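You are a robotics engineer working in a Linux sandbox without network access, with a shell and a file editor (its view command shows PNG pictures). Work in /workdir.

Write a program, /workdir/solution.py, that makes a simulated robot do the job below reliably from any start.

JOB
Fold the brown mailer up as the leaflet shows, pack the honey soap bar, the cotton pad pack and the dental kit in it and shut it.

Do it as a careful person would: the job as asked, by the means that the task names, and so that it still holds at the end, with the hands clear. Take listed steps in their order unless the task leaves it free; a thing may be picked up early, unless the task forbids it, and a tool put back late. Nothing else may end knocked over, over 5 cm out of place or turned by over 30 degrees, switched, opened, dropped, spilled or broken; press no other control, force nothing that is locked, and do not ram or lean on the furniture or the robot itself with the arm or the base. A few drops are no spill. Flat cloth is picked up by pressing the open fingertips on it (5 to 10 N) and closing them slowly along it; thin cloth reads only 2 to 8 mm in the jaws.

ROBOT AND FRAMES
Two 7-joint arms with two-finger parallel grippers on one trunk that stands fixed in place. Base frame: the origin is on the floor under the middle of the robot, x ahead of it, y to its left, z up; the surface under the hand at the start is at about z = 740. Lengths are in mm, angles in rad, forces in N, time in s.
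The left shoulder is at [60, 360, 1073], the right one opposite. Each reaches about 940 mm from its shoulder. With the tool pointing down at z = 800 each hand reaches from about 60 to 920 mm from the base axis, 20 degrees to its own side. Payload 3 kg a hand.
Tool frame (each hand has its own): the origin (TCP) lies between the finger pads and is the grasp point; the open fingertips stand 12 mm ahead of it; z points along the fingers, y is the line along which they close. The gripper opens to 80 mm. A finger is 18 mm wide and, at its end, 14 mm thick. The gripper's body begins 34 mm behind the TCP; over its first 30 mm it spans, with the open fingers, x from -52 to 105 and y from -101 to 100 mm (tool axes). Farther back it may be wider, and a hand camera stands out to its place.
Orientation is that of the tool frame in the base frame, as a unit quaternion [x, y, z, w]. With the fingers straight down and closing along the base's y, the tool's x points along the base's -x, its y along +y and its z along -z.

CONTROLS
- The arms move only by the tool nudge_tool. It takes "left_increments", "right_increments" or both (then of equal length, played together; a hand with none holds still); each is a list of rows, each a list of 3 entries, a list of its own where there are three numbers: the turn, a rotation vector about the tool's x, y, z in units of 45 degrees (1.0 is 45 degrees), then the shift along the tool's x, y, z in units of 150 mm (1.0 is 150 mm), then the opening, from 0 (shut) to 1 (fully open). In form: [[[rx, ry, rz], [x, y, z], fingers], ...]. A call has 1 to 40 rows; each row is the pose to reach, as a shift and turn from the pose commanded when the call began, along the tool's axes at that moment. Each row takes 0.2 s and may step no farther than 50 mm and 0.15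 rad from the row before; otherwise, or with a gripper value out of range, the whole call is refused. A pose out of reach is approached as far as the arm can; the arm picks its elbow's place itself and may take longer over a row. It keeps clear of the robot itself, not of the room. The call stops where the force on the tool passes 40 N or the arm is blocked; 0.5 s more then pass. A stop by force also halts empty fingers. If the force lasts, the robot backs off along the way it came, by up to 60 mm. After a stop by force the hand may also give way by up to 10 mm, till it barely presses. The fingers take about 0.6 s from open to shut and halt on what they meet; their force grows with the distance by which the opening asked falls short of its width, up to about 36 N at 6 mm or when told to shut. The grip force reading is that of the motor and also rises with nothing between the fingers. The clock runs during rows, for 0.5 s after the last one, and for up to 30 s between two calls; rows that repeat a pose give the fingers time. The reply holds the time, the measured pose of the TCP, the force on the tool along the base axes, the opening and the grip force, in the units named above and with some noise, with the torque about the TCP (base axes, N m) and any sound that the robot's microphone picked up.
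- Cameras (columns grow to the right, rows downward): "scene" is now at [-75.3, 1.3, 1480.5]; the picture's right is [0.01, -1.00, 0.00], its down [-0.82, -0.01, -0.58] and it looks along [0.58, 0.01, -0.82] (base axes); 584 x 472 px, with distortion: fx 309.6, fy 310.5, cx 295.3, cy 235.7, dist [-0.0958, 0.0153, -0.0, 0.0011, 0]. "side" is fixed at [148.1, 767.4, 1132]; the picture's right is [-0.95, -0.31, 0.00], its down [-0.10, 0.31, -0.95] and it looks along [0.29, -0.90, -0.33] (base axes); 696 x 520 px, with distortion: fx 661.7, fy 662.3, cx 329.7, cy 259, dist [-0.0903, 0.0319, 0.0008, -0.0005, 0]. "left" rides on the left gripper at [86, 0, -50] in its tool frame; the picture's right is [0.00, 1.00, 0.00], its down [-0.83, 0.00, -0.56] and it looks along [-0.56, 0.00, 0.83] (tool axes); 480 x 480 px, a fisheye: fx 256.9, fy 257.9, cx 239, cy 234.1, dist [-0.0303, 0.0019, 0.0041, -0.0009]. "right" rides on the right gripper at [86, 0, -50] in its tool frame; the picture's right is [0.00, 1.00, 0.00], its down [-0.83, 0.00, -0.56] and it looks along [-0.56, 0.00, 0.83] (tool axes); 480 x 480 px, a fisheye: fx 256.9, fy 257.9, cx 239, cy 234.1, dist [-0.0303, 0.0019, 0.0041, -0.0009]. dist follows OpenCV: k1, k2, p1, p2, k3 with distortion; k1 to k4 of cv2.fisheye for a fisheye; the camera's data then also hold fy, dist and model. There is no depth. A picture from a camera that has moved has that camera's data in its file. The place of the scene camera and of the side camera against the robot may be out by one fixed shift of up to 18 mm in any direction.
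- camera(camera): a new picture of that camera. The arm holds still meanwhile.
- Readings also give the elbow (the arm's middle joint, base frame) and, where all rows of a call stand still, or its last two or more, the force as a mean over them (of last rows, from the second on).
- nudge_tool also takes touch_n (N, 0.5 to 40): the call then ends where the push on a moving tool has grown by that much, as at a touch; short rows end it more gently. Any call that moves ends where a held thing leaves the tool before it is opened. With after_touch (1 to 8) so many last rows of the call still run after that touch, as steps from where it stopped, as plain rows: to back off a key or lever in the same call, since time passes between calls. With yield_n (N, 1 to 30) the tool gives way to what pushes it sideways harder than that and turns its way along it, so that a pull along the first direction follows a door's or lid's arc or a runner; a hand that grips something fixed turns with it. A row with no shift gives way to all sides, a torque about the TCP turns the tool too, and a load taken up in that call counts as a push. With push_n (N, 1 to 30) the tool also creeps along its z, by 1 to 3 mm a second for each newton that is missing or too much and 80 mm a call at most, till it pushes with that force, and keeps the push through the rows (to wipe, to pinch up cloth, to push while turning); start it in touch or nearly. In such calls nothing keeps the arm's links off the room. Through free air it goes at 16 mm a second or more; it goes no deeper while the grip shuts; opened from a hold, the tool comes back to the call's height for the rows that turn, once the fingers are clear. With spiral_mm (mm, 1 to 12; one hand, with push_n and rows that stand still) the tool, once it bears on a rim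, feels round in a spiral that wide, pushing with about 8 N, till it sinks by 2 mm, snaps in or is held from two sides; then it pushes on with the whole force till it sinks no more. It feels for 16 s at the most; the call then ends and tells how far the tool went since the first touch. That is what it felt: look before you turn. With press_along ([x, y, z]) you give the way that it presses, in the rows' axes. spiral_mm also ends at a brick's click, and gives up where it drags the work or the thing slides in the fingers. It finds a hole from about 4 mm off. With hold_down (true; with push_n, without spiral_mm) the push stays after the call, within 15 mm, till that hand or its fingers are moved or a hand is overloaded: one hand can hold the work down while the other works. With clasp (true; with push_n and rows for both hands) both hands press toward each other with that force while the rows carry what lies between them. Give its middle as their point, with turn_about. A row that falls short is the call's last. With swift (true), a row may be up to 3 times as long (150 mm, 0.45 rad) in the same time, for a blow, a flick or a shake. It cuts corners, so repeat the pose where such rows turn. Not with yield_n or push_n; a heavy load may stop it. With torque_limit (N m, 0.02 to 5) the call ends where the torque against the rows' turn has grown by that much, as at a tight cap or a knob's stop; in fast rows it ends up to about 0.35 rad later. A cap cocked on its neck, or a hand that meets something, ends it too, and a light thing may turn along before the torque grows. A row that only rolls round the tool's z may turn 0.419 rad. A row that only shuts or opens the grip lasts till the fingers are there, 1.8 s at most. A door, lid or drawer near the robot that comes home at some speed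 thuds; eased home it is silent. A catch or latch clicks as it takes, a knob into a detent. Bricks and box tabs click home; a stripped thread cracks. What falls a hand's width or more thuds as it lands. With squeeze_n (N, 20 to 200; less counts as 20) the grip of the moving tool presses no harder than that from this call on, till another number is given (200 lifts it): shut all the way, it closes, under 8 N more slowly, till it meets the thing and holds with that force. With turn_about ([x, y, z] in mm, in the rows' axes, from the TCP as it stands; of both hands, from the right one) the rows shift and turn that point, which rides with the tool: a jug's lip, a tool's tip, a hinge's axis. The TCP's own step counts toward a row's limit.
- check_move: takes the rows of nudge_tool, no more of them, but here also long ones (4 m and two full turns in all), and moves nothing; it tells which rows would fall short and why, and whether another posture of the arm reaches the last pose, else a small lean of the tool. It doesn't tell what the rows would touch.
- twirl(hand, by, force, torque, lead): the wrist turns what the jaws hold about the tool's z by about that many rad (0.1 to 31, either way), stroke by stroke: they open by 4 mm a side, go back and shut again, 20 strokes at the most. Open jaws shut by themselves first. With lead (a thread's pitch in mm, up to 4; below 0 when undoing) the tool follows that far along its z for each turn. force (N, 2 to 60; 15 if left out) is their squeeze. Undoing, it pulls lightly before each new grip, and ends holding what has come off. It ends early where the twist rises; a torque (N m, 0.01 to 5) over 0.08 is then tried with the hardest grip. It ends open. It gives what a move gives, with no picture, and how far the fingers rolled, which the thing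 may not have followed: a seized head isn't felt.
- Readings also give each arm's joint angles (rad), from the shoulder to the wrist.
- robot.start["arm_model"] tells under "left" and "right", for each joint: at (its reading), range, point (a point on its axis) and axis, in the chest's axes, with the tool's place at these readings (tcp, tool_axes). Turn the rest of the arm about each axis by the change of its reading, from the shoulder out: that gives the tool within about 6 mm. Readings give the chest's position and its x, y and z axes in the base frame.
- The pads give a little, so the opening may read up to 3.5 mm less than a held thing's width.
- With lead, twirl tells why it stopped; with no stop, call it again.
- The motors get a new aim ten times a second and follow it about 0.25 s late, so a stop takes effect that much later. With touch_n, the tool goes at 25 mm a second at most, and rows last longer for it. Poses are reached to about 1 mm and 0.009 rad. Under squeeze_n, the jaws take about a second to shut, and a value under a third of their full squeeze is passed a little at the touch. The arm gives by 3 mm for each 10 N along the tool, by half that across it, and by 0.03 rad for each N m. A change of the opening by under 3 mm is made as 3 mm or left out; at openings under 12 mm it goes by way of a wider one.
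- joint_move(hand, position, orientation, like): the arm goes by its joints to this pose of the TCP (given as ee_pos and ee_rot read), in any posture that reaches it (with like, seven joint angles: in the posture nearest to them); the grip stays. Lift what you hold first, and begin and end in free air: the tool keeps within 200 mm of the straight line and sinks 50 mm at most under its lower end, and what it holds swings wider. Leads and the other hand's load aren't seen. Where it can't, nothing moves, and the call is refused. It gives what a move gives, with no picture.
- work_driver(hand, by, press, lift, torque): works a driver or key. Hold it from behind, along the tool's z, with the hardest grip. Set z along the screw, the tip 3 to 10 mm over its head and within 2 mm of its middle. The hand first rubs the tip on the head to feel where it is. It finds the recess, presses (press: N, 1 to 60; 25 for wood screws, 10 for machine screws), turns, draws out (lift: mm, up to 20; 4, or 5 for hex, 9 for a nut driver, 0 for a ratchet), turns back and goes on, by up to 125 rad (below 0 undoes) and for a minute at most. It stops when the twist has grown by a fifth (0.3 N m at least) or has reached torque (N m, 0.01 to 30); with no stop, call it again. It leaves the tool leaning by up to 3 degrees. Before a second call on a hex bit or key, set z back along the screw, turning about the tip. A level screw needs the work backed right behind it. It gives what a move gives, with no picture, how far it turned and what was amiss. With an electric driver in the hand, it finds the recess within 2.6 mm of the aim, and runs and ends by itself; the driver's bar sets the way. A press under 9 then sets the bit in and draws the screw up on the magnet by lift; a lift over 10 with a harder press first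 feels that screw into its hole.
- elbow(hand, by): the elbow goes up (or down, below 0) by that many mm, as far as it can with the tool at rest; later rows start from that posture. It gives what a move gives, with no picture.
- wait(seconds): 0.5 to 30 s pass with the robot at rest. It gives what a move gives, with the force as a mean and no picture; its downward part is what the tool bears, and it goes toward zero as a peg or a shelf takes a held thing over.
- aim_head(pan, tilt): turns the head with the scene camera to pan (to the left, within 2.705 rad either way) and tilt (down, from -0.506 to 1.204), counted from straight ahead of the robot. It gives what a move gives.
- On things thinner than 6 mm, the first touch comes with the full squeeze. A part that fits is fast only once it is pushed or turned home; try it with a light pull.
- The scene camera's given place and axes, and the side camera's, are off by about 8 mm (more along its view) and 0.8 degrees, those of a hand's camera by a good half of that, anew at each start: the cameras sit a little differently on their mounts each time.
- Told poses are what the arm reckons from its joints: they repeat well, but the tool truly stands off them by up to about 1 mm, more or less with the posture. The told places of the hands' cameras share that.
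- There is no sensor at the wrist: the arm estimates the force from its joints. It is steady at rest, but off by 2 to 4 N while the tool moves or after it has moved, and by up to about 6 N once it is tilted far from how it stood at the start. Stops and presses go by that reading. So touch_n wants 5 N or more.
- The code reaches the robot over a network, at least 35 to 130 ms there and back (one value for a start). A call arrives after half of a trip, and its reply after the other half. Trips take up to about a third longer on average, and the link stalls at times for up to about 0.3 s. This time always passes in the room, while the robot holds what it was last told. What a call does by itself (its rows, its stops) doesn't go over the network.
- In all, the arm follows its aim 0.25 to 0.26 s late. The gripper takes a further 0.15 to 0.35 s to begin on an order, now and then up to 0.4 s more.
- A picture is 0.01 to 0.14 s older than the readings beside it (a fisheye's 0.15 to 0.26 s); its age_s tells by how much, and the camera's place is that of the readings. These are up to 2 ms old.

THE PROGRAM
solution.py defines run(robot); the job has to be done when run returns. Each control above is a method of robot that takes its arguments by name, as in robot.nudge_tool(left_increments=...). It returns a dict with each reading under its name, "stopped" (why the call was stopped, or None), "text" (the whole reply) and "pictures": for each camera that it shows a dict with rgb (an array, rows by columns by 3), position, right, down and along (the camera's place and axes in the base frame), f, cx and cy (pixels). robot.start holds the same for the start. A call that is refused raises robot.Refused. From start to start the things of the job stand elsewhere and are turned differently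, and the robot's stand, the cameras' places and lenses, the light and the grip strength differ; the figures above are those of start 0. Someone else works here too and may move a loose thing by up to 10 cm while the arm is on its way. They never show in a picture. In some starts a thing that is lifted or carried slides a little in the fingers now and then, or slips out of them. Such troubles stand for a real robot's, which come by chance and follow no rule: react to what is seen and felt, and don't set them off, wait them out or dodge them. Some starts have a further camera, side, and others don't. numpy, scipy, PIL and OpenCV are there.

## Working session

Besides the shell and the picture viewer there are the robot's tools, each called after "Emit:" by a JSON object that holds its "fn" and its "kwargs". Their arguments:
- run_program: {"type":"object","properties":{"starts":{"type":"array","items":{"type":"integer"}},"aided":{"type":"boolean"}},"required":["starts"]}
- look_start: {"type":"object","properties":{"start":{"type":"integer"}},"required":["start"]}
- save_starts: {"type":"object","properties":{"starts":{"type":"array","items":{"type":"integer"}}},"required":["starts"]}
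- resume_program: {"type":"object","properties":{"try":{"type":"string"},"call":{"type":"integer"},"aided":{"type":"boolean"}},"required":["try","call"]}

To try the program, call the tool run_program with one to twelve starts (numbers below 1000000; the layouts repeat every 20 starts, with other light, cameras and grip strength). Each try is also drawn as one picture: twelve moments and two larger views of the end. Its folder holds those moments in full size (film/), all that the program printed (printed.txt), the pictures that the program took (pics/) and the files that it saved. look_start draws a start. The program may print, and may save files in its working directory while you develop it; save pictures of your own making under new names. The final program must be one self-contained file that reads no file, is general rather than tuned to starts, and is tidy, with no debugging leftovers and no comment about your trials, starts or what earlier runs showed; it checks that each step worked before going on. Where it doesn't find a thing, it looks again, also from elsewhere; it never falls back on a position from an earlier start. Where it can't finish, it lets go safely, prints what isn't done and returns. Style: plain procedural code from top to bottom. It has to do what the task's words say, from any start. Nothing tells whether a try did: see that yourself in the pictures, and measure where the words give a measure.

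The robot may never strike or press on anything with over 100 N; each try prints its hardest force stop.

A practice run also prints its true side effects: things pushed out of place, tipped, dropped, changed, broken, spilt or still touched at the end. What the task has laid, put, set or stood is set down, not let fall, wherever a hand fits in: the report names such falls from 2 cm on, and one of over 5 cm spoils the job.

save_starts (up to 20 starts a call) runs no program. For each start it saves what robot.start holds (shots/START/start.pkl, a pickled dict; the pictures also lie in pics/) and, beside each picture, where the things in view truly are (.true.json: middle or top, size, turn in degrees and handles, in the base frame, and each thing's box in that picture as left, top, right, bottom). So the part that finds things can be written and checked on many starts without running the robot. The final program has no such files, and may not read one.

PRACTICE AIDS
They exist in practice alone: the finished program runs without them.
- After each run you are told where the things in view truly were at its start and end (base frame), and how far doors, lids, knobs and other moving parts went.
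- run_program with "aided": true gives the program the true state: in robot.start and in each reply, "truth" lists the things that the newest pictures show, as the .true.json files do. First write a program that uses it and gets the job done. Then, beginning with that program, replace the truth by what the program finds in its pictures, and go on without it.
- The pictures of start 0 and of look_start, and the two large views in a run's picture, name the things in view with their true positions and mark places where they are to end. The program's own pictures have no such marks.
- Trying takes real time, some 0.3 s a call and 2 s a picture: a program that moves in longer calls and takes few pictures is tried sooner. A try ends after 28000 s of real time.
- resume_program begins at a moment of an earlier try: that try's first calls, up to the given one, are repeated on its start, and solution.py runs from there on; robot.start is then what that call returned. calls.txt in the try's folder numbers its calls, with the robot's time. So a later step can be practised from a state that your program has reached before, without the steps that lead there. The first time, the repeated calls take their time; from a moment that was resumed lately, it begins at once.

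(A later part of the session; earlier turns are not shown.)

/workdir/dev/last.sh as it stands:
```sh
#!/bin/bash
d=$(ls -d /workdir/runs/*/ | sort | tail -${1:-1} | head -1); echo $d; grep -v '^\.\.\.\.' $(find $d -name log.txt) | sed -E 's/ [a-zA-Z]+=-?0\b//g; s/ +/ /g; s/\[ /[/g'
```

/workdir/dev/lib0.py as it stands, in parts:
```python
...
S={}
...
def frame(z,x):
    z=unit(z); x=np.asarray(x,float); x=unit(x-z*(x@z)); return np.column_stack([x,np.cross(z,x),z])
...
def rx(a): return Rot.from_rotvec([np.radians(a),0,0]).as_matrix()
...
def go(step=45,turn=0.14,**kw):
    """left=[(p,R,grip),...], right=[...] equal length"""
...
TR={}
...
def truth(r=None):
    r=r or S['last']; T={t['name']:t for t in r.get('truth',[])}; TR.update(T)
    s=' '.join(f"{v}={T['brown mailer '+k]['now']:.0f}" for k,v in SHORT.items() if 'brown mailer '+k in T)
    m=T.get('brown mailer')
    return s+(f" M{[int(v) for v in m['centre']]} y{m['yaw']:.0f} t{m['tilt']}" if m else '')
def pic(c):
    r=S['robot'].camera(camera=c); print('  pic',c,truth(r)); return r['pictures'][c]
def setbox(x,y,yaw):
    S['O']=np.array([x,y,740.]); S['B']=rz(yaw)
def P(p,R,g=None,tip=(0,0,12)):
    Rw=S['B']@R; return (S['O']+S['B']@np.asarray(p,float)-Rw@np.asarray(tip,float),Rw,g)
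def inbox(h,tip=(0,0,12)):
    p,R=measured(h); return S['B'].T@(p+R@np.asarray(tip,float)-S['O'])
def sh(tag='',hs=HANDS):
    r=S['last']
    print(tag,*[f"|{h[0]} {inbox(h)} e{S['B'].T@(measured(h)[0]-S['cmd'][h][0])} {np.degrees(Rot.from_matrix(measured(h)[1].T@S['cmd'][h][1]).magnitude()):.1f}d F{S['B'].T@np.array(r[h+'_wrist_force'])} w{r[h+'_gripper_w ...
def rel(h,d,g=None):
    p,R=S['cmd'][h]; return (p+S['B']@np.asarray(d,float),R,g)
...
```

Emit:
{"fn": "run_program", "kwargs": {"starts": [9], "aided": true}}

```text
start 9: the program ran to its end; ended at 120 s after 32 calls; force stops 1, the hardest at 40 N; side effects: welcome box is still touched; picture: runs/009_start9/film.png
truly, at the start (base frame, mm): brown mailer middle [530.0, -153.0, 741.0], turned -162.0 degrees; honey soap bar middle [510.0, 265.0, 753.0], turned 152.0 degrees; brown mailer inside top [531.0, -157.0, 743.0], turned -162.0 degrees; cotton pad pack middle [459.0, 199.0, 752.0], turned 145.0 degrees; dental kit middle [414.0, 141.0, 752.0], turned 140.0 degrees; brown mailer back wall middle [558.0, -239.0, 741.0], turned to -0.0 degrees (shut 90.0, open 0.0); brown mailer right outer wall middle [405.0, -194.0, 741.0], turned to -0.0 degrees (shut 90.0, open 0.0); brown mailer right back ear middle [443.0, -275.0, 741.0], turned to 0.0 degrees (shut 90.0, open 0.0); brown mailer right wall top middle [371.0, -205.0, 741.0], turned to 0.0 degrees (shut 90.0, open 0.0); brown mailer front wall middle [502.0, -68.0, 741.0], turned to 0.0 degrees (shut 90.0, open 0.0); brown mailer right front ear middle [388.0, -106.0, 741.0], turned to -0.0 degrees (shut 90.0, open 0.0); brown mailer right inner wall middle [338.0, -216.0, 741.0], turned to 0.0 degrees (shut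 90.0, open 0.0); brown mailer right lid wing middle [480.0, -357.0, 741.0], turned to 0.0 degrees (shut 90.0, open 0.0); brown mailer lid middle [585.0, -323.0, 741.0], turned to -0.0 degrees (shut 90.0, open 0.0); welcome goods tray middle [464.0, 206.0, 744.0], turned 142.0 degrees; brown mailer left back ear middle [672.0, -200.0, 741.0], turned to 0.0 degrees (shut 90.0, open 0.0)
truly, at the end (base frame, mm): brown mailer middle [537.0, -168.0, 741.0], turned -162.0 degrees; honey soap bar middle [510.0, 265.0, 753.0], turned 152.0 degrees; brown mailer inside top [538.0, -171.0, 743.0], turned -162.0 degrees; cotton pad pack middle [459.0, 199.0, 752.0], turned 145.0 degrees; dental kit middle [414.0, 141.0, 752.0], turned 140.0 degrees; brown mailer back wall middle [564.0, -254.0, 741.0], turned to -0.0 degrees (shut 90.0, open 0.0); brown mailer front wall middle [511.0, -85.0, 756.0], turned to 27.1 degrees (shut 90.0, open 0.0); brown mailer right back ear middle [449.0, -289.0, 742.0], turned to 0.0 degrees (shut 90.0, open 0.0); brown mailer left back ear middle [678.0, -216.0, 742.0], turned to 0.0 degrees (shut 90.0, open 0.0); brown mailer right outer wall middle [412.0, -207.0, 742.0], turned to 0.4 degrees (shut 90.0, open 0.0); brown mailer left outer wall middle [662.0, -128.0, 742.0], turned to 0.4 degrees (shut 90.0, open 0.0); brown mailer right front ear middle [396.0, -123.0, 756.0], turned to -0.0 degrees (shut 90.0, open 0.0); brown mailer left front ear middle [626.0, -50.0, 756.0], turned to -0.0 degrees (shut 90.0, open 0.0); brown mailer lid middle [591.0, -338.0, 742.0], turned to 0.0 degrees (shut 90.0, open 0.0); brown mailer right wall top middle [378.0, -218.0, 742.0], turned to -0.0 degrees (shut 90.0, open 0.0); brown mailer left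 wall top middle [696.0, -117.0, 742.0], turned to -0.0 degrees (shut 90.0, open 0.0)
truly, parts that move: brown mailer back wall turns from 90 (shut) to 0 (open) degrees: -0 at the start, -0 to 3.8 on the way, -0 at the end; brown mailer right outer wall turns from 90 (shut) to 0 (open) degrees: -0 at the start, -0 to 0.8 on the way, 0.4 at the end; brown mailer right back ear turns from 90 (shut) to 0 (open) degrees: 0 at the start, 0 to 0 on the way, 0 at the end; brown mailer right wall top turns from 90 (shut) to 0 (open) degrees: 0 at the start, 0 to 0 on the way, -0 at the end; brown mailer front wall turns from 90 (shut) to 0 (open) degrees: 0 at the start, 0 to 58.4 on the way, 27.1 at the end; brown mailer right front ear turns from 90 (shut) to 0 (open) degrees: -0 at the start, -0 to -0 on the way, -0 at the end; brown mailer right inner wall turns from 90 (shut) to 0 (open) degrees: 0 at the start, 0 to 0 on the way, 0 at the end; brown mailer right lid wing turns from 90 (shut) to 0 (open) degrees: 0 at the start, 0 to 0 on the way, 0 at the end
```

```bash
cd /workdir; dev/last.sh
```

```text
/workdir/runs/009_start9/
in |l [-0.4 -139.5 5.5] e[-0.4 0.5 0.5] 0.2d F[-0.4 -1.5 1.3] w0 |r [-0. 40.3 12.3] e[-0. 0.3 0.3] 0.2d F[-0.3 0.6 1.8] w60 M[530, -153, 741] y-162 t0
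[0.463, 0.646, 0.237, 2.084, -0.339, 0.449, -0.295] [0.236, 0.543, 0.007, 2.208, 0.904, 0.637, -2.447]
press |l [0. -140.3 4.5] e[0.1 -0.3 -0.5] 0.2d F[-1.5 -0. -0.6] w0 |r [0.3 40.1 6.9] e[0. 0. 0.] 0.0d F[5.7 1.7 23.8] w60 M[530, -153, 741] y-162 t0
 pic left M[530, -153, 741] y-162 t0
low |l [-0.1 -136.9 0.5] e[-0.1 -0.4 -0.2] 0.2d F[-0. -0.7 1.8] w0 M[530, -153, 741] y-162 t0
push |l [-0.7 -129.8 1.1] e[-0.7 -2.2 0.4] 0.3d F[-1.8 -8.6 2.6] w0 M[531, -154, 741] y-162 t0
a4 |l [-0.9 -129.9 4.1] e[-0.8 -2.4 -0.9] 0.4d F[-3.4 -8.4 0.8] w0 F=3 M[531, -154, 742] y-162 t0
a8 |l [-0.6 -129.5 7.6] e[-0.6 -2.4 -1.6] 0.4d F[-2.4 -7.4 -0.8] w0 F=6 M[531, -154, 742] y-162 t0
a12 |l [-0.7 -129.1 12. ] e[-0.7 -2.7 -1.4] 0.5d F[-0.9 -8.3 -1.6] w0 F=7 B=1 M[531, -154, 743] y-162 t1
a18 |l [-0.8 -128.3 17.2] e[-0.8 -3.5 -2.4] 0.5d F[-2.1 -10.7 -1. ] w0 F=8 B=2 M[531, -154, 744] y-162 t2
a25 |l [-1. -126.9 24.4] e[-1. -4.7 -2.2] 0.8d F[-1.5 -12.8 -0.4] w0 F=11 B=4 lo=1 ro=1 M[531, -154, 745] y-162 t4
a32 |l [-1.1 -124.6 31.5] e[-1.1 -5.8 -1.5] 0.8d F[-0.7 -15.5 -0.7] w0 F=17 B=4 lo=1 ro=1 M[532, -154, 745] y-162 t4
a40 |l [-0.7 -116.8 38.5] e[-0.7 -3. -0.7] 0.5d F[-1.7 -10.2 1.3] w0 F=36 lo=1 ro=1 M[532, -155, 742] y-162 t0
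rel |l [-0.5 -138.4 39.3] e[-0.5 0.3 0.1] 0.2d F[-0.5 -0.3 0.2] w0 F=12 lo=1 ro=1 M[532, -155, 741] y-162 t0
wait |l [-0.5 -138.3 39.2] e[-0.5 0.4 0. ] 0.2d F[-0.5 -0.2 0.4] w0 F=12 lo=1 ro=1 M[532, -155, 741] y-162 t0
NOTE stopped in row 5 (right hand): the force on the tool passed its limit at 40 N (the readings are from after the stop); the commanded pose is now the measured one
a60 |l [-0. -126.8 2.2] e[0. 0. 0.] 0.0d F[-0.4 -0.9 0.2] w0 F=14 M[532, -157, 741] y-162 t0
rel |l [0.3 -145.3 14.4] e[0.3 0.1 -0.2] 0.2d F[-0.7 -1.5 0. ] w0 F=15 lo=1 ro=1 M[534, -159, 741] y-162 t0
wait |l [0.4 -145.5 14. ] e[0.4 -0. -0.6] 0.4d F[-0. -1.7 0. ] w0 F=15 lo=1 ro=1 M[534, -159, 741] y-162 t0
a80 |l [-0.3 -78.6 52.2] e[-0.3 -1.6 -0.6] 0.6d F[-0.3 -7.7 1.8] w0 F=58 B=2 ro=1 M[537, -168, 744] y-163 t2
rel |l [-0.3 -137. 39.9] e[-0.3 -0.7 -0.9] 0.3d F[-0.1 -0.3 0.1] w0 F=27 M[536, -168, 741] y-162 t0
wait |l [-0.1 -137. 40. ] e[-0.1 -0.8 -0.8] 0.3d F[-0.3 -1. -0.3] w0 F=27 M[536, -168, 741] y-162 t0
a100 |l [-0.2 -57.4 52.6] e[-0.3 -0.2 -0.8] 0.4d F[-0.8 -2.7 -0.7] w0 F=27 M[537, -168, 741] y-162 t0
rel |l [0.1 -118.7 59.3] e[0.1 -0.3 -1.1] 0.2d F[-0.6 -0.8 0.5] w0 F=27 M[537, -168, 741] y-162 t0
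wait |l [0.1 -118.7 59.5] e[0.1 -0.3 -0.9] 0.2d F[-0.3 -0.7 0.4] w0 F=27 M[537, -168, 741] y-162 t0
a115 |l [0. -43.6 48.8] e[-0. -0.8 -0.6] 0.3d F[-1.2 -4. -0.1] w0 F=27 M[537, -168, 741] y-162 t0
rel |l [0.1 -101.3 69.6] e[0.1 -0.9 -0.8] 0.2d F[-1.7 -2.4 -1.3] w0 F=27 M[537, -168, 741] y-162 t0
wait |l [-0. -100.5 69.3] e[-0.1 -0.1 -1.1] 0.3d F[-1.1 -1.5 -0.8] w0 F=27 M[537, -168, 741] y-162 t0
a130 |l [-0.2 -30.4 41.1] e[-0.3 -0.4 -0.7] 0.3d F[0. -3.2 -0.3] w0 F=27 M[537, -168, 741] y-162 t0
rel |l [0.3 -80.7 74.8] e[0.2 -0.6 -0.8] 0.3d F[-0.7 -1.7 0.6] w0 F=27 M[537, -168, 741] y-162 t0
wait |l [-0.1 -80.5 74.9] e[-0.1 -0.5 -0.7] 0.3d F[-0.9 -1.7 0.6] w0 F=27 M[537, -168, 741] y-162 t0
wait |l [-0.1 -80.5 74.9] e[-0.1 -0.5 -0.7] 0.3d F[-0.9 -1.7 0.4] w0 |r [-1. 42.7 7.3] e[-1.4 2.6 0.4] 0.2d F[-2.1 1.6 1.8] w60 F=27 M[537, -168, 741] y-162 t0
 pic side F=27 M[537, -168, 741] y-162 t0
 pic right F=27 M[537, -168, 741] y-162 t0
```

```bash
cd /workdir
cat dev/lib0.py > solution.py; cat >> solution.py <<'E'
def main(robot):
    setbox(530,-153,-162)
    RF=frame([0,0,-1],[0,-1,0]); RH=rx(-28)@frame([0,0,-1],[0,1,0])
    go(right=[P([0,30,150],RH,60),P([0,30,12],RH,60)],left=[P([0,-145,150],RF,0),P([0,-140,5],RF,0)])
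    go(right=[rel('right',[0,0,0])]*8,push_n=24,hold_down=True,press_along=list(S['cmd']['right'][1].T@[0,0,-1.])); sh('press')
    pic('left')
    C=(-9,0,12)
    def at(a,pre):
        r=65-pre; t=-0.8; c,s=np.cos(np.radians(a)),np.sin(np.radians(a))
        return P([0,-57.5-r*c+t*s,1.5+r*s+t*c],RF,tip=C)
    def face(a,off=0,h=10,lean=25):
        c,s=np.cos(np.radians(a)),np.sin(np.radians(a)); R=rx(lean)@RF
        e=np.array([0,-c,s]); n=np.array([0,-s,-c]); K=np.array([0,-56,1.5])+65*e+1.5*n
        K=K+h*(R[:,2] if a<90-lean else -e)+off*R[:,0]
        return P(K,R,tip=C)
    L=['left']
    go(left=[at(0,-5)],step=5)
    go(left=[at(0,4)]+[at(a,4) for a in range(0,51,3)],step=3); sh('a50',L)
    go(left=rel('left',[0,-35,0])); sh('rel',L)
    for top in (70,90,110,130,145):
        a0=int(TR['brown mailer front wall']['now'])
        go(left=[face(a0,10)]+[face(a) for a in range(a0,top+1,5)]+[face(top)]*3); sh(f'a{top}',L)
        for b in (10,20,30,40,50,60):
            go(left=[face(top-b)]*3); print('   back',b,S['B'].T@np.array(S['last']['left_wrist_force']),TR['brown mailer front wall']['now'],truth())
        go(left=face(top-60,15))
        S['last']=robot.wait(seconds=5); sh('wait',L)
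    S['last']=robot.wait(seconds=30); sh('wait'); pic('side'); pic('right')
E
```

```text
(no output)
```

Emit:
{"fn": "run_program", "kwargs": {"starts": [9], "aided": true}}

```text
start 9: the program ran to its end; ended at 134 s after 54 calls; force stops 0; side effects: welcome box is still touched; picture: runs/010_start9/film.png
truly, at the start (base frame, mm): brown mailer middle [530.0, -153.0, 741.0], turned -162.0 degrees; honey soap bar middle [510.0, 265.0, 753.0], turned 152.0 degrees; brown mailer inside top [531.0, -157.0, 743.0], turned -162.0 degrees; cotton pad pack middle [459.0, 199.0, 752.0], turned 145.0 degrees; dental kit middle [414.0, 141.0, 752.0], turned 140.0 degrees; brown mailer back wall middle [558.0, -239.0, 741.0], turned to -0.0 degrees (shut 90.0, open 0.0); brown mailer right outer wall middle [405.0, -194.0, 741.0], turned to -0.0 degrees (shut 90.0, open 0.0); brown mailer right back ear middle [443.0, -275.0, 741.0], turned to 0.0 degrees (shut 90.0, open 0.0); brown mailer right wall top middle [371.0, -205.0, 741.0], turned to 0.0 degrees (shut 90.0, open 0.0); brown mailer front wall middle [502.0, -68.0, 741.0], turned to 0.0 degrees (shut 90.0, open 0.0); brown mailer right front ear middle [388.0, -106.0, 741.0], turned to -0.0 degrees (shut 90.0, open 0.0); brown mailer right inner wall middle [338.0, -216.0, 741.0], turned to 0.0 degrees (shut 90.0, open 0.0); brown mailer right lid wing middle [480.0, -357.0, 741.0], turned to 0.0 degrees (shut 90.0, open 0.0); brown mailer lid middle [585.0, -323.0, 741.0], turned to -0.0 degrees (shut 90.0, open 0.0); welcome goods tray middle [464.0, 206.0, 744.0], turned 142.0 degrees; brown mailer left back ear middle [672.0, -200.0, 741.0], turned to 0.0 degrees (shut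 90.0, open 0.0)
truly, at the end (base frame, mm): brown mailer middle [532.0, -154.0, 741.0], turned -162.0 degrees; honey soap bar middle [510.0, 265.0, 753.0], turned 152.0 degrees; brown mailer inside top [533.0, -158.0, 743.0], turned -162.0 degrees; cotton pad pack middle [459.0, 199.0, 752.0], turned 145.0 degrees; dental kit middle [414.0, 141.0, 752.0], turned 140.0 degrees; brown mailer front wall middle [512.0, -92.0, 773.0], turned to 75.4 degrees (shut 90.0, open 0.0); brown mailer back wall middle [560.0, -240.0, 741.0], turned to 0.0 degrees (shut 90.0, open 0.0); brown mailer right front ear middle [397.0, -129.0, 771.0], turned to -1.4 degrees (shut 90.0, open 0.0); brown mailer left front ear middle [626.0, -54.0, 771.0], turned to -1.4 degrees (shut 90.0, open 0.0); brown mailer left back ear middle [674.0, -201.0, 742.0], turned to 0.0 degrees (shut 90.0, open 0.0); brown mailer right back ear middle [445.0, -276.0, 742.0], turned to 0.0 degrees (shut 90.0, open 0.0); brown mailer left outer wall middle [657.0, -114.0, 741.0], turned to 0.0 degrees (shut 90.0, open 0.0); brown mailer right outer wall middle [408.0, -195.0, 741.0], turned to 0.0 degrees (shut 90.0, open 0.0); brown mailer lid middle [588.0, -324.0, 741.0], turned to -0.0 degrees (shut 90.0, open 0.0); brown mailer left wall top middle [691.0, -103.0, 742.0], turned to 0.0 degrees (shut 90.0, open 0.0); brown mailer right wall top middle [373.0, -206.0, 742.0], turned to 0.0 degrees (shut 90.0, open 0.0)
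truly, parts that move: brown mailer back wall turns from 90 (shut) to 0 (open) degrees: -0 at the start, -0 to -0 on the way, 0 at the end; brown mailer right outer wall turns from 90 (shut) to 0 (open) degrees: -0 at the start, -0 to 0.3 on the way, 0 at the end; brown mailer right back ear turns from 90 (shut) to 0 (open) degrees: 0 at the start, 0 to 0 on the way, 0 at the end; brown mailer right wall top turns from 90 (shut) to 0 (open) degrees: 0 at the start, 0 to 0 on the way, 0 at the end; brown mailer front wall turns from 90 (shut) to 0 (open) degrees: 0 at the start, 0 to 142 on the way, 75.4 at the end; brown mailer right front ear turns from 90 (shut) to 0 (open) degrees: -0 at the start, -14.3 to -0 on the way, -1.4 at the end; brown mailer right inner wall turns from 90 (shut) to 0 (open) degrees: 0 at the start, 0 to 0 on the way, 0 at the end; brown mailer right lid wing turns from 90 (shut) to 0 (open) degrees: 0 at the start, 0 to 0 on the way, 0 at the end
```

```bash
cd /workdir; dev/last.sh | sed 's/M\[.*//'
```

```text
/workdir/runs/010_start9/
press |l [0. -140.4 4.9] e[-0. -0.5 -0.1] 0.3d F[-1.9 -2.2 0.1] w0 |r [0.4 30. 6.9] e[0. 0. 0.] 0.0d F[6.9 0.9 23.3] w60 
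 pic left 
a50 |l [-0.9 -111. 46.4] e[-0.9 -3. 0.1] 0.4d F[-2.1 -10.6 1.8] w0 F=44 
rel |l [0.1 -142.6 46. ] e[0.1 0.3 -0.3] 0.2d F[-2.4 -1.4 -0.3] w0 F=17 
a70 |l [-0.1 -85.7 49.3] e[-0. -1.3 0.5] 0.1d F[0.1 -6.2 0.3] w0 F=68 
 back 10 [0.8 -5.1 1.3] 68.0 F=59 
 back 20 [-2.2 -2.6 -1. ] 59.0 F=49 
 back 30 [0.7 -2.5 -0.5] 48.8 F=39 
 back 40 [0.5 -1.2 1.2] 39.0 F=32 
 back 50 [0.6 -2.4 0.9] 32.1 F=32 
 back 60 [0.3 -1. 13.2] 32.1 F=32 
SHORT left [3.2 -9.4 12.1] 0.02550301454846862 [0.213, 0.74, 0.396, 2.262, -0.319, -0.166, -0.464]
wait |l [-0.2 -127.8 4.3] e[0. -0.2 -0.1] 0.2d F[1.1 17.6 20.4] w0 F=32 
SHORT left [-3.3 9.9 -14.4] 0.02765315773739506 [0.269, 0.703, 0.435, 2.129, -0.279, 0.04, -0.415]
a90 |l [0.2 -76.4 38.2] e[0. 0. 0.] 0.0d F[0.5 -5.5 -0.9] w0 F=74 
 back 10 [1.3 -5.7 -1.6] 74.2 F=80 
 back 20 [-1.3 -2.1 -2.2] 80.0 F=70 
 back 30 [0.9 -2.7 1. ] 70.3 F=61 
 back 40 [-1.2 -2.3 -0.2] 60.6 F=51 
 back 50 [-1.2 -2.1 0.4] 50.7 F=41 
 back 60 [0.3 -2.8 0.9] 40.9 F=39 
wait |l [0. -129.4 14. ] e[0. 1.1 0.5] 0.3d F[-0.7 -1.7 -0.9] w0 F=39 
a110 |l [-0.8 -45.8 50.2] e[-0.8 0.9 0.3] 0.2d F[-1.1 -7.2 1.3] w0 F=110 
 back 10 [-1.3 -3.5 -0.2] 110.1 F=101 
 back 20 [1.3 -2.1 2.3] 100.6 F=90 
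 back 30 [0.3 -3.3 0.1] 90.3 F=80 
 back 40 [0.7 -2.6 0.4] 80.5 F=71 
 back 50 [-1. -2.8 0.8] 70.8 F=60 
 back 60 [-0.9 -1.2 0.5] 60.5 F=55 
wait |l [-0.1 -115.2 31.8] e[-0.1 1.3 0.7] 0.3d F[0.5 -1.3 0.8] w0 F=55 
a130 |l [-0.6 -29.3 41.5] e[-0.6 0.6 0.7] 0.3d F[-1. -6. -1.6] w0 F=130 
 back 10 [-0.2 -2.5 0.8] 129.6 F=120 
 back 20 [0.4 -1.4 3. ] 120.0 F=110 
 back 30 [1. -3.1 0.2] 110.1 F=100 
 back 40 [-1.2 -2.1 -0.2] 100.0 F=90 
 back 50 [-0.8 -1.3 0.7] 90.2 F=81 
 back 60 [0.2 -1.5 1.2] 80.6 F=71 
wait |l [-0. -96.6 43.3] e[-0. 1.4 0.8] 0.3d F[0. -1.5 -0.5] w0 F=67 
a145 |l [-0.3 -20.6 33.3] e[-0.2 -0.6 2.9] 0.3d F[1.5 -8.3 5.4] w0 F=142 lfe=-14 rfe=-14 
 back 10 [-0.3 -4.9 1. ] 142.0 F=135 lfe=-2 rfe=-2 
 back 20 [0.7 -3.8 1.3] 134.6 F=125 lfe=-1 rfe=-1 
 back 30 [0.2 -3.4 0.3] 125.0 F=115 lfe=-1 rfe=-1 
 back 40 [-0. -3.9 -0.4] 115.3 F=106 lfe=-1 rfe=-1 
 back 50 [-1.2 -2.4 1. ] 105.6 F=95 lfe=-1 rfe=-1 
 back 60 [0.9 -2.3 -2.6] 95.2 F=86 lfe=-1 rfe=-1 
wait |l [-0. -82.3 47.2] e[-0. 1.7 1.2] 0.3d F[0.8 -2.1 1.3] w0 F=75 lfe=-1 rfe=-1 
wait |l [-0. -82.3 47.2] e[-0. 1.7 1.2] 0.3d F[0.7 -2.1 1.1] w0 |r [-1.7 31.7 7.2] e[-2.1 1.7 0.3] 0.1d F[1.3 4.2 23.4] w60 F=75 lfe=-1 rfe=-1 
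 pic side F=75 lfe=-1 rfe=-1 
 pic right F=75 lfe=-1 rfe=-1 
```

```bash
cd /workdir; cp solution.py dev/exp010.py
python3 - <<'E'
s=open('/workdir/solution.py').read()
i=s.index("    for top in (70,90")
s=s[:i]+'''    def now(): return int(TR['brown mailer front wall']['now'])
    def cyc(top,hold):
        a0=now()
        go(left=[face(a0,10)]+[face(a) for a in range(a0,top+1,5)]+[face(top)]); sh(f'a{top}',L)
        if hold: S['last']=robot.wait(seconds=hold); sh(f'held{hold}',L)
        go(left=[face(a) for a in range(top,int(top*.4),-10)]+[face(top*.45,15)]+[face(top*.45,15)]*3); sh('  rest',L)
    cyc(90,0); cyc(90,0); cyc(90,0); cyc(90,5); cyc(90,25); cyc(130,0); cyc(130,20)
    def inner(a,off=0):
        c,s=np.cos(np.radians(a)),np.sin(np.radians(a))
        e=np.array([0,-c,s]); n=np.array([0,-s,-c])
        return P(np.array([0,-56,1.5])+55*e-(1.5+off)*n,RF,tip=(9,0,12))
    for low in (50,30,3):
        go(left=[rel('left',[0,0,50]),P([0,-50,85],RF),inner(90,0)]+[inner(a) for a in range(90,low,-5)]+[inner(low)]*3); sh(f'rev{low}',L)
        go(left=[inner(a) for a in range(low,90,10)]+[inner(90),P([0,-50,85],RF)]); sh('  rest',L)
    go(left=P([0,-140,85],RF)); cyc(90,0)
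'''
open('/workdir/solution.py','w').write(s)
E
```

```text
(no output)
```

Emit:
{"fn": "run_program", "kwargs": {"starts": [9], "aided": true}}

```text
start 9: the program ran to its end; ended at 125 s after 32 calls; force stops 2, the hardest at 40 N; side effects: none; picture: runs/011_start9/film.png
truly, at the start (base frame, mm): brown mailer middle [530.0, -153.0, 741.0], turned -162.0 degrees; honey soap bar middle [510.0, 265.0, 753.0], turned 152.0 degrees; brown mailer inside top [531.0, -157.0, 743.0], turned -162.0 degrees; cotton pad pack middle [459.0, 199.0, 752.0], turned 145.0 degrees; dental kit middle [414.0, 141.0, 752.0], turned 140.0 degrees; brown mailer back wall middle [558.0, -239.0, 741.0], turned to -0.0 degrees (shut 90.0, open 0.0); brown mailer right outer wall middle [405.0, -194.0, 741.0], turned to -0.0 degrees (shut 90.0, open 0.0); brown mailer right back ear middle [443.0, -275.0, 741.0], turned to 0.0 degrees (shut 90.0, open 0.0); brown mailer right wall top middle [371.0, -205.0, 741.0], turned to 0.0 degrees (shut 90.0, open 0.0); brown mailer front wall middle [502.0, -68.0, 741.0], turned to 0.0 degrees (shut 90.0, open 0.0); brown mailer right front ear middle [388.0, -106.0, 741.0], turned to -0.0 degrees (shut 90.0, open 0.0); brown mailer right inner wall middle [338.0, -216.0, 741.0], turned to 0.0 degrees (shut 90.0, open 0.0); brown mailer right lid wing middle [480.0, -357.0, 741.0], turned to 0.0 degrees (shut 90.0, open 0.0); brown mailer lid middle [585.0, -323.0, 741.0], turned to -0.0 degrees (shut 90.0, open 0.0); welcome goods tray middle [464.0, 206.0, 744.0], turned 142.0 degrees; brown mailer left back ear middle [672.0, -200.0, 741.0], turned to 0.0 degrees (shut 90.0, open 0.0)
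truly, at the end (base frame, mm): brown mailer middle [537.0, -167.0, 742.0], turned -162.0 degrees; honey soap bar middle [510.0, 265.0, 753.0], turned 152.0 degrees; brown mailer inside top [538.0, -171.0, 743.0], turned -162.0 degrees; cotton pad pack middle [459.0, 199.0, 752.0], turned 145.0 degrees; dental kit middle [414.0, 141.0, 752.0], turned 140.0 degrees; brown mailer back wall middle [565.0, -253.0, 741.0], turned to -0.0 degrees (shut 90.0, open 0.0); brown mailer front wall middle [517.0, -105.0, 773.0], turned to 76.0 degrees (shut 90.0, open 0.0); brown mailer right outer wall middle [412.0, -208.0, 742.0], turned to 0.1 degrees (shut 90.0, open 0.0); brown mailer left outer wall middle [662.0, -127.0, 742.0], turned to 0.1 degrees (shut 90.0, open 0.0); brown mailer right back ear middle [450.0, -289.0, 742.0], turned to 0.0 degrees (shut 90.0, open 0.0); brown mailer left back ear middle [679.0, -214.0, 742.0], turned to 0.0 degrees (shut 90.0, open 0.0); brown mailer right front ear middle [402.0, -142.0, 772.0], turned to 0.0 degrees (shut 90.0, open 0.0); brown mailer left front ear middle [631.0, -68.0, 772.0], turned to 0.0 degrees (shut 90.0, open 0.0); brown mailer lid middle [592.0, -337.0, 742.0], turned to 0.0 degrees (shut 90.0, open 0.0); brown mailer right wall top middle [378.0, -219.0, 742.0], turned to -0.0 degrees (shut 90.0, open 0.0); brown mailer left wall top middle [696.0, -115.0, 742.0], turned to -0.0 degrees (shut 90.0, open 0.0)
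truly, parts that move: brown mailer back wall turns from 90 (shut) to 0 (open) degrees: -0 at the start, -0 to 0.1 on the way, -0 at the end; brown mailer right outer wall turns from 90 (shut) to 0 (open) degrees: -0 at the start, -0 to 0.3 on the way, 0.1 at the end; brown mailer right back ear turns from 90 (shut) to 0 (open) degrees: 0 at the start, 0 to 0 on the way, 0 at the end; brown mailer right wall top turns from 90 (shut) to 0 (open) degrees: 0 at the start, 0 to 0 on the way, -0 at the end; brown mailer front wall turns from 90 (shut) to 0 (open) degrees: 0 at the start, 0 to 128.8 on the way, 76 at the end; brown mailer right front ear turns from 90 (shut) to 0 (open) degrees: -0 at the start, -0 to -0 on the way, 0 at the end; brown mailer right inner wall turns from 90 (shut) to 0 (open) degrees: 0 at the start, 0 to 0 on the way, 0 at the end; brown mailer right lid wing turns from 90 (shut) to 0 (open) degrees: 0 at the start, 0 to 0 on the way, 0 at the end
```

```bash
cd /workdir; dev/last.sh | sed 's/M\[.*//'
```

```text
/workdir/runs/011_start9/
press |l [0. -140.4 4.9] e[-0. -0.5 -0.1] 0.3d F[-1.9 -2.2 0.1] w0 |r [0.4 30. 6.9] e[0. 0. 0.] 0.0d F[6.9 0.9 23.3] w60 
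 pic left 
a50 |l [-0.9 -111. 46.4] e[-0.9 -3. 0.1] 0.4d F[-2.1 -10.6 1.8] w0 F=44 
rel |l [0.1 -142.6 46. ] e[0.1 0.3 -0.3] 0.2d F[-2.4 -1.4 -0.3] w0 F=17 
a90 |l [-0.1 -66.4 53.6] e[-0.1 -0.7 0.9] 0.1d F[1.1 -5.5 2.2] w0 F=88 
 rest |l [0.1 -124.2 23.4] e[0.2 -0.3 0.1] 0.3d F[0.3 -1.8 -0.4] w0 F=43 
a90 |l [-0.2 -66.5 52.7] e[-0.1 -0.8 0. ] 0.3d F[-0.5 -6.3 -0.3] w0 F=88 
 rest |l [0.1 -123.5 23.5] e[0.2 0.4 0.2] 0.3d F[-0.3 -1.6 2. ] w0 F=45 
a90 |l [-0.4 -66.9 52.7] e[-0.3 -1.2 0. ] 0.3d F[0.1 -5.2 0. ] w0 F=88 
 rest |l [-0.2 -124.2 23.4] e[-0.2 -0.3 0.1] 0.3d F[-0.9 -1.7 1.2] w0 F=47 
a90 |l [-0.7 -66.5 52.7] e[-0.7 -0.9 0. ] 0.3d F[-1.4 -5.1 -0.1] w0 F=88 
held5 |l [-0.7 -66.4 52.7] e[-0.6 -0.8 0. ] 0.3d F[-1.4 -4.8 -0.4] w0 F=88 
 rest |l [-0.1 -124.3 23.2] e[-0.1 -0.3 -0.1] 0.3d F[-1.1 -2.6 -0.4] w0 F=50 
a90 |l [-0.5 -66.4 52.9] e[-0.5 -0.7 0.2] 0.1d F[0.7 -4.7 -0.2] w0 F=89 
held25 |l [-0.6 -66.4 52.9] e[-0.6 -0.7 0.2] 0.3d F[-0.1 -4.4 -0.6] w0 F=89 
 rest |l [-0.1 -124. 23.4] e[-0.1 -0.1 0.1] 0.3d F[-0.5 -1.2 -0.5] w0 F=51 
a130 |l [-0.1 -30. 41.7] e[-0. -0.1 0.9] 0.2d F[-0.8 -4.7 3. ] w0 F=129 
 rest |l [-0.3 -109.4 36.5] e[-0.3 -0.6 -0.4] 0.3d F[0.5 -1.5 1.2] w0 F=65 
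a130 |l [-0.3 -30.7 41.7] e[-0.3 -0.7 0.9] 0.2d F[-1.9 -3.8 2.7] w0 F=128 
held20 |l [-0.3 -30.7 41.7] e[-0.3 -0.7 0.9] 0.2d F[-1.9 -3.9 3. ] w0 F=128 
 rest |l [0.1 -108.8 36.9] e[0.1 0. -0. ] 0.3d F[-0.4 -2. -0.5] w0 F=76 
SHORT left [5.5 -17.5 40.3] 0.08849101709419023 [0.393, 0.616, 0.4, 1.923, -0.325, 0.588, -0.271]
NOTE left hand out of reach, approached as far as the arm can: row 6 (row 6: the arm would meet the other arm; short by 13.0 mm and 0.087 rad)
rev50 |l [0.2 -61.8 84.9] e[0. 0. 0.] 0.0d F[0. -1.3 1. ] w0 F=76 
NOTE stopped in row 2 (left hand): the force on the tool passed its limit at 40 N (the readings are from after the stop); the commanded pose is now the measured one
 rest |l [-1.2 -72.7 65.5] e[0. 0. 0.] 0.0d F[-1.7 0.9 2.6] w3 F=74 
SHORT left [8.5 -22.9 77.4] 0.03167981794044929 [0.394, 0.569, 0.405, 1.909, -0.312, 0.698, -0.281]
NOTE left hand out of reach, approached as far as the arm can: row 3 (row 3: the arm would meet the other arm; short by 31.0 mm and 0.035 rad)
rev30 |l [-1. -69.1 107.7] e[0. 0. 0.] 0.0d F[-0.1 -1.7 -0.3] w0 F=73 
NOTE stopped in row 3 (left hand): the force on the tool passed its limit at 40 N (the readings are from after the stop); the commanded pose is now the measured one
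 rest |l [-0. -84.1 61.2] e[0. 0. 0.] 0.0d F[-0.4 0.3 0.7] w0 F=74 
SHORT left [9.9 -28.7 96.7] 0.0064808247049887215 [0.407, 0.579, 0.396, 1.899, -0.319, 0.721, -0.272]
NOTE left hand out of reach, approached as far as the arm can: row 3 (row 3: the arm would meet the other arm; short by 27.0 mm and 0.0 rad)
rev3 |l [-0.5 -71.5 102.6] e[0. 0. 0.] 0.0d F[-0.3 -1.2 1.6] w0 F=74 
SHORT left [-6.8 20.9 -35.1] 0.0028518724917953727 [0.44, 0.682, 0.351, 1.876, -0.363, 0.648, -0.246]
NOTE left hand out of reach, approached as far as the arm can: row 10 (row 10: the arm would meet the other arm; short by 11.0 mm and 0.0 rad)
 rest |l [0.1 -72. 49.9] e[0. 0. 0.] 0.0d F[0.6 -1.9 0.2] w0 F=78 
a90 |l [0.3 -65.2 52.9] e[0.2 0.5 0.2] 0.4d F[-0.6 -2.6 -0.2] w0 F=76 
 rest |l [0.2 -124.3 23.9] e[0.1 -0.4 0.6] 0.3d F[-0.7 -2.4 -0.1] w0 F=76 
```

```bash
cd /workdir
cat > dev/prim.py <<'E'
SIDE=(-9,0,12)
def hingeframe(hp,u):
    return np.array([hp[0],hp[1],1.5]),np.array([u[0],u[1],0.])
Z=np.array([0,0,1.])
def leaning(u,lean):
    return Rot.from_rotvec(np.cross(Z,u)*np.radians(lean)).as_matrix()@frame([0,0,-1],u)
def press(h,n=24):
    return go(**{h:[rel(h,[0,0,0])]*8},push_n=n,hold_down=True,press_along=list(S['cmd'][h][1].T@[0,0,-1.]))
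def pry(h,hp,u,r0,top,pre,nst=1):
    H,u=hingeframe(hp,u); R=leaning(u,0)
    go(**{h:P(H+u*(r0+8)+Z*3,R,0,tip=SIDE)},step=10)
    go(**{h:rel(h,[0,0,-9])},touch_n=5,step=0.7); z0=inbox(h)[2]
    go(**{h:[P(H+u*(r0+8)+Z*(z0+1),R,tip=SIDE),P(H+u*(r0+6)+Z*(z0-1.1),R,tip=SIDE)]})
    go(**{h:rel(h,-u*14)},touch_n=6,step=0.8); r=(inbox(h,SIDE)-H)@u; sh(f'edge z0={z0:.1f} r={r:.1f}',[h])
    def at(a,rr):
        c,s=np.cos(np.radians(a)),np.sin(np.radians(a))
        return P(H+rr*(u*c+Z*s)+(z0-1.1)*(Z*c-u*s),R,tip=SIDE)
    for k in range(nst):
        go(**{h:[at(a,r-pre) for a in np.linspace(top*k/nst,top*(k+1)/nst,max(2,int(top/nst/3)+1))]},step=4)
        r=np.linalg.norm(np.cross(inbox(h,SIDE)-H,np.cross(u,Z))); sh(f'pry r={r:.1f}',[h])
def face(hp,u,r,a,off=0,h=10,lean=25):
    H,u=hingeframe(hp,u); c,s=np.cos(np.radians(a)),np.sin(np.radians(a)); R=leaning(u,lean)
    e=u*c+Z*s; n=u*s-Z*c; K=H+r*e+1.5*n
    return P(K+h*(R[:,2] if a<90-lean else -e)+off*R[:,0],R,tip=SIDE)
def ang(n): return TR['brown mailer '+n]['now']
def wait(s): S['last']=S['robot'].wait(seconds=s)
def truebox():
    m=TR['brown mailer']; setbox(*m['centre'][:2],m['yaw'])
E
cat dev/lib0.py dev/prim.py > solution.py; cat >> solution.py <<'E'
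def main(robot):
    setbox(530,-153,-162); F=np.array([0,-1.,0]); L=['left']; R=['right']
    go(right=[P([0,28,150],leaning(-F,28),70),P([0,28,12],leaning(-F,28),70)],left=[P([30,-145,150],leaning(F,0),0),P([30,-140,15],leaning(F,0),0)])
    press('right'); pic('left')
    pry('left',(30,-57.5),F,65,50,4)
    go(left=rel('left',[0,-35,0])); sh('rel',L)
    f=lambda *a,**k: face((30,-57.5),F,65,*a,**k)
    go(left=[f(17,10)]+[f(a) for a in range(17,133,5)]); sh('over',L); wait(15)
    go(left=[f(a) for a in range(130,60,-10)]+[f(65,15),P([0,-130,150],leaning(F,25))]); sh('rest',L)
    go(right=[P([0,40,60],leaning(-F,28)),P([0,310,60],leaning(-F,0),0),P([0,310,15],leaning(-F,0),0)]); truebox()
    pic('scene')
    go(left=[P([0,-70,120],leaning(F,25),70),P([0,-15,45],leaning(F,25),70),P([0,-15,12],leaning(F,25),70)]); sh('in',L)
    press('left'); sh('pressed',L)
    pry('right',(0,57.5),-F,234.5,48,3,6)
    go(right=rel('right',[0,90,0]),step=15); sh('rel',R); pic('scene')
    b=lambda *a,**k: face((0,57.5),-F,*a,**k)
    a0=ang('back wall')+ang('lid')*.7
    go(right=[b(232,a0-2,15,15)]+[b(232,a,0,15) for a in range(int(a0),71,5)]); sh('b70',R)
    go(right=[b(232-k*15,70+k*2.5,0,15,25+k*4) for k in range(9)]); sh('b90',R); pic('scene')
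    for a in (100,110,120,130):
        go(right=[b(112-(a-90),a,0,15,57)],step=10); sh(f'b{a}',R)
    pic('side'); wait(15)
    go(right=[b(90,a,0,15,57) for a in range(130,60,-10)]+[b(90,65,40,15,57)]); sh('rest',R)
    go(left=[P([0,-15,45],leaning(F,25),70),P([0,-100,170],leaning(F,25),70)]); sh('out',L); pic('scene'); pic('left')
E
```

```text
(no output)
```

Emit:
{"fn": "run_program", "kwargs": {"starts": [9], "aided": true}}

```text
start 9: the program ran to its end; ended at 101 s after 41 calls; force stops 3, the hardest at 46 N; side effects: welcome box lid is still touched; picture: runs/012_start9/film.png
truly, at the start (base frame, mm): brown mailer middle [530.0, -153.0, 741.0], turned -162.0 degrees; honey soap bar middle [510.0, 265.0, 753.0], turned 152.0 degrees; brown mailer inside top [531.0, -157.0, 743.0], turned -162.0 degrees; cotton pad pack middle [459.0, 199.0, 752.0], turned 145.0 degrees; dental kit middle [414.0, 141.0, 752.0], turned 140.0 degrees; brown mailer back wall middle [558.0, -239.0, 741.0], turned to -0.0 degrees (shut 90.0, open 0.0); brown mailer right outer wall middle [405.0, -194.0, 741.0], turned to -0.0 degrees (shut 90.0, open 0.0); brown mailer right back ear middle [443.0, -275.0, 741.0], turned to 0.0 degrees (shut 90.0, open 0.0); brown mailer right wall top middle [371.0, -205.0, 741.0], turned to 0.0 degrees (shut 90.0, open 0.0); brown mailer front wall middle [502.0, -68.0, 741.0], turned to 0.0 degrees (shut 90.0, open 0.0); brown mailer right front ear middle [388.0, -106.0, 741.0], turned to -0.0 degrees (shut 90.0, open 0.0); brown mailer right inner wall middle [338.0, -216.0, 741.0], turned to 0.0 degrees (shut 90.0, open 0.0); brown mailer right lid wing middle [480.0, -357.0, 741.0], turned to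 0.0 degrees (shut 90.0, open 0.0); brown mailer lid middle [585.0, -323.0, 741.0], turned to -0.0 degrees (shut 90.0, open 0.0); welcome goods tray middle [464.0, 206.0, 744.0], turned 142.0 degrees; brown mailer left back ear middle [672.0, -200.0, 741.0], turned to 0.0 degrees (shut 90.0, open 0.0)
truly, at the end (base frame, mm): brown mailer middle [541.0, -168.0, 742.0], turned -162.0 degrees; honey soap bar middle [510.0, 265.0, 753.0], turned 152.0 degrees; brown mailer inside top [542.0, -171.0, 743.0], turned -162.0 degrees; cotton pad pack middle [459.0, 199.0, 752.0], turned 145.0 degrees; dental kit middle [414.0, 141.0, 752.0], turned 140.0 degrees; brown mailer back wall middle [569.0, -253.0, 742.0], turned to -0.0 degrees (shut 90.0, open 0.0); brown mailer lid middle [596.0, -337.0, 741.0], turned to 0.0 degrees (shut 90.0, open 0.0); brown mailer right back ear middle [453.0, -289.0, 742.0], turned to 0.0 degrees (shut 90.0, open 0.0); brown mailer left back ear middle [683.0, -215.0, 742.0], turned to 0.1 degrees (shut 90.0, open 0.0); brown mailer right lid wing middle [490.0, -372.0, 742.0], turned to 0.1 degrees (shut 90.0, open 0.0); brown mailer left lid wing middle [702.0, -303.0, 742.0], turned to 0.1 degrees (shut 90.0, open 0.0); brown mailer tuck flap middle [622.0, -418.0, 742.0], turned to 0.1 degrees (shut 90.0, open 0.0); brown mailer right outer wall middle [416.0, -208.0, 742.0], turned to 0.0 degrees (shut 90.0, open 0.0); brown mailer left outer wall middle [665.0, -127.0, 742.0], turned to 0.0 degrees (shut 90.0, open 0.0); brown mailer front wall middle [513.0, -82.0, 742.0], turned to 1.1 degrees (shut 90.0, open 0.0); brown mailer right wall top middle [382.0, -219.0, 742.0], turned to 0.0 degrees (shut 90.0, open 0.0)
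truly, parts that move: brown mailer back wall turns from 90 (shut) to 0 (open) degrees: -0 at the start, -0 to -0 on the way, -0 at the end; brown mailer right outer wall turns from 90 (shut) to 0 (open) degrees: -0 at the start, -0 to -0 on the way, 0 at the end; brown mailer right back ear turns from 90 (shut) to 0 (open) degrees: 0 at the start, 0 to 0 on the way, 0 at the end; brown mailer right wall top turns from 90 (shut) to 0 (open) degrees: 0 at the start, 0 to 0 on the way, 0 at the end; brown mailer front wall turns from 90 (shut) to 0 (open) degrees: 0 at the start, 0 to 1.3 on the way, 1.1 at the end; brown mailer right front ear turns from 90 (shut) to 0 (open) degrees: -0 at the start, -0 to -0 on the way, 0 at the end; brown mailer right inner wall turns from 90 (shut) to 0 (open) degrees: 0 at the start, 0 to 0 on the way, 0 at the end; brown mailer right lid wing turns from 90 (shut) to 0 (open) degrees: 0 at the start, 0 to 0.1 on the way, 0.1 at the end
```

```bash
cd /workdir; dev/last.sh
```

```text
/workdir/runs/012_start9/
 pic left M[530, -153, 741] y-162 t0
NOTE stopped in row 10 (left hand): the force on the tool changed by as much as was asked; the commanded pose now lies on the row's line, as far along as the tool got
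edge z0=0.4 r=64.8 |l [29.3 -131.3 0.9] e[0. 0. 0.] 0.0d F[-0.4 -1.3 -0.2] w0 M[531, -154, 741] y-162 t0
pry r=60.1 |l [30. -105.3 47.4] e[-0.1 0.8 -0.2] 0.5d F[-0.7 -1.8 0.3] w0 F=1 M[531, -155, 741] y-162 t0
rel |l [30.2 -141.2 47.6] e[0.1 -0.1 -0. ] 0.5d F[0.3 -1.4 -0.1] w0 F=1 M[531, -155, 741] y-162 t0
NOTE stopped in row 6 (left hand): the force on the tool passed its limit at 40 N (the readings are from after the stop); the commanded pose is now the measured one
over |l [30.9 -133.1 4.1] e[0. 0. 0.] 0.0d F[0.3 -1.7 1.5] w1 F=1 M[531, -155, 741] y-162 t0
rest |l [-1. -130. 148.9] e[-1.1 -0. -1.1] 0.3d F[0.8 -2. -1.1] w0 F=1 M[531, -154, 741] y-162 t0
 pic scene F=1 M[531, -154, 741] y-162 t0
in |l [0.1 -14.3 12. ] e[0. 0.7 0. ] 0.4d F[-0.6 -2.4 0.8] w69 F=1 M[531, -154, 741] y-162 t0
pressed |l [-0.3 -14.1 6.6] e[0. 0. 0.] 0.0d F[2.5 -10.9 23.6] w70 F=1 M[532, -155, 741] y-162 t0
NOTE stopped in row 10 (right hand): the force on the tool changed by as much as was asked; the commanded pose now lies on the row's line, as far along as the tool got
edge z0=0.3 r=236.5 |r [-0.3 303. 0.5] e[0. 0. 0.] 0.0d F[-1.2 4. -1.5] w0 F=1 M[532, -155, 741] y-162 t0
pry r=233.5 |r [0.2 297.7 33.7] e[0.2 -0.1 0.5] 0.5d F[-1.4 1.2 -0.2] w0 F=1 M[532, -155, 741] y-162 t0
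pry r=230.5 |r [0.3 288.3 63.9] e[0.3 0.1 -0.4] 0.5d F[-2.5 0.9 -1.4] w0 F=1 M[532, -155, 741] y-162 t0
pry r=227.0 |r [0.7 274.1 93.3] e[0.8 -0.4 0. ] 0.5d F[-0.7 2.7 0.2] w0 F=1 M[532, -155, 741] y-162 t0
pry r=224.3 |r [0.9 257. 119.7] e[0.9 0.2 0.2] 0.5d F[-2.8 2.3 0.3] w0 F=1 M[532, -155, 741] y-162 t0
pry r=221.2 |r [0.9 236.6 142.9] e[1. 0.2 -0.2] 0.5d F[-1.8 2.2 0.3] w0 F=1 M[532, -155, 741] y-162 t0
pry r=218.4 |r [1.2 213.2 163.3] e[1.3 0.1 0.2] 0.5d F[-2.1 2. -0.7] w0 F=1 M[532, -155, 741] y-162 t0
rel |r [-0.2 303.3 163.5] e[-0.2 0.3 0.4] 0.4d F[-3.1 1.3 1.3] w0 F=1 M[532, -155, 741] y-162 t0
 pic scene F=1 M[532, -155, 741] y-162 t0
NOTE stopped in row 6 (right hand): the force on the tool passed its limit at 40 N (the readings are from after the stop); the commanded pose is now the measured one
b70 |r [-0.8 303.6 3.2] e[0. 0. 0.] 0.0d F[0.7 0.3 5.1] w0 F=1 M[532, -155, 741] y-162 t0
b90 |r [-0.2 64. 90.6] e[-0.2 0.1 -0.4] 0.3d F[-0.9 1.1 -0.2] w0 F=1 M[532, -156, 741] y-162 t0
 pic scene F=1 M[532, -156, 741] y-162 t0
b100 |r [0.2 49.2 79.6] e[0.1 0.4 -0.3] 0.3d F[0.1 3.2 -0.8] w0 F=1 M[532, -156, 742] y-162 t0
b110 |r [-0. 37.2 66.5] e[-0.1 -0.3 -0.3] 0.3d F[-2.5 2.2 0.1] w0 F=1 M[532, -156, 741] y-162 t0
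b120 |r [0.2 30.3 52.8] e[0.2 0.1 0. ] 0.3d F[0. 2. 1.6] w0 F=1 M[532, -156, 741] y-162 t0
b130 |r [-1.2 27.8 43.6] e[-1.1 0.6 5.5] 2.6d F[3.8 -2.7 16.5] w0 F=1 M[532, -156, 742] y-162 t0
 pic side F=1 M[532, -156, 742] y-162 t0
NOTE stopped in row 9 (right hand): the force on the tool passed its limit at 46 N (the readings are from after the stop); the commanded pose is now the measured one
rest |r [-3.6 110.9 42.2] e[0. 0. 0.] 0.0d F[-2. -0.6 1.6] w0 F=1 M[541, -168, 742] y-162 t0
out |l [-0.6 -99.5 169.8] e[-0.6 0.4 -0.2] 0.3d F[0.3 -1.7 -1.6] w69 F=1 M[541, -168, 742] y-162 t0
 pic scene F=1 M[541, -168, 742] y-162 t0
 pic left F=1 M[541, -168, 742] y-162 t0
```

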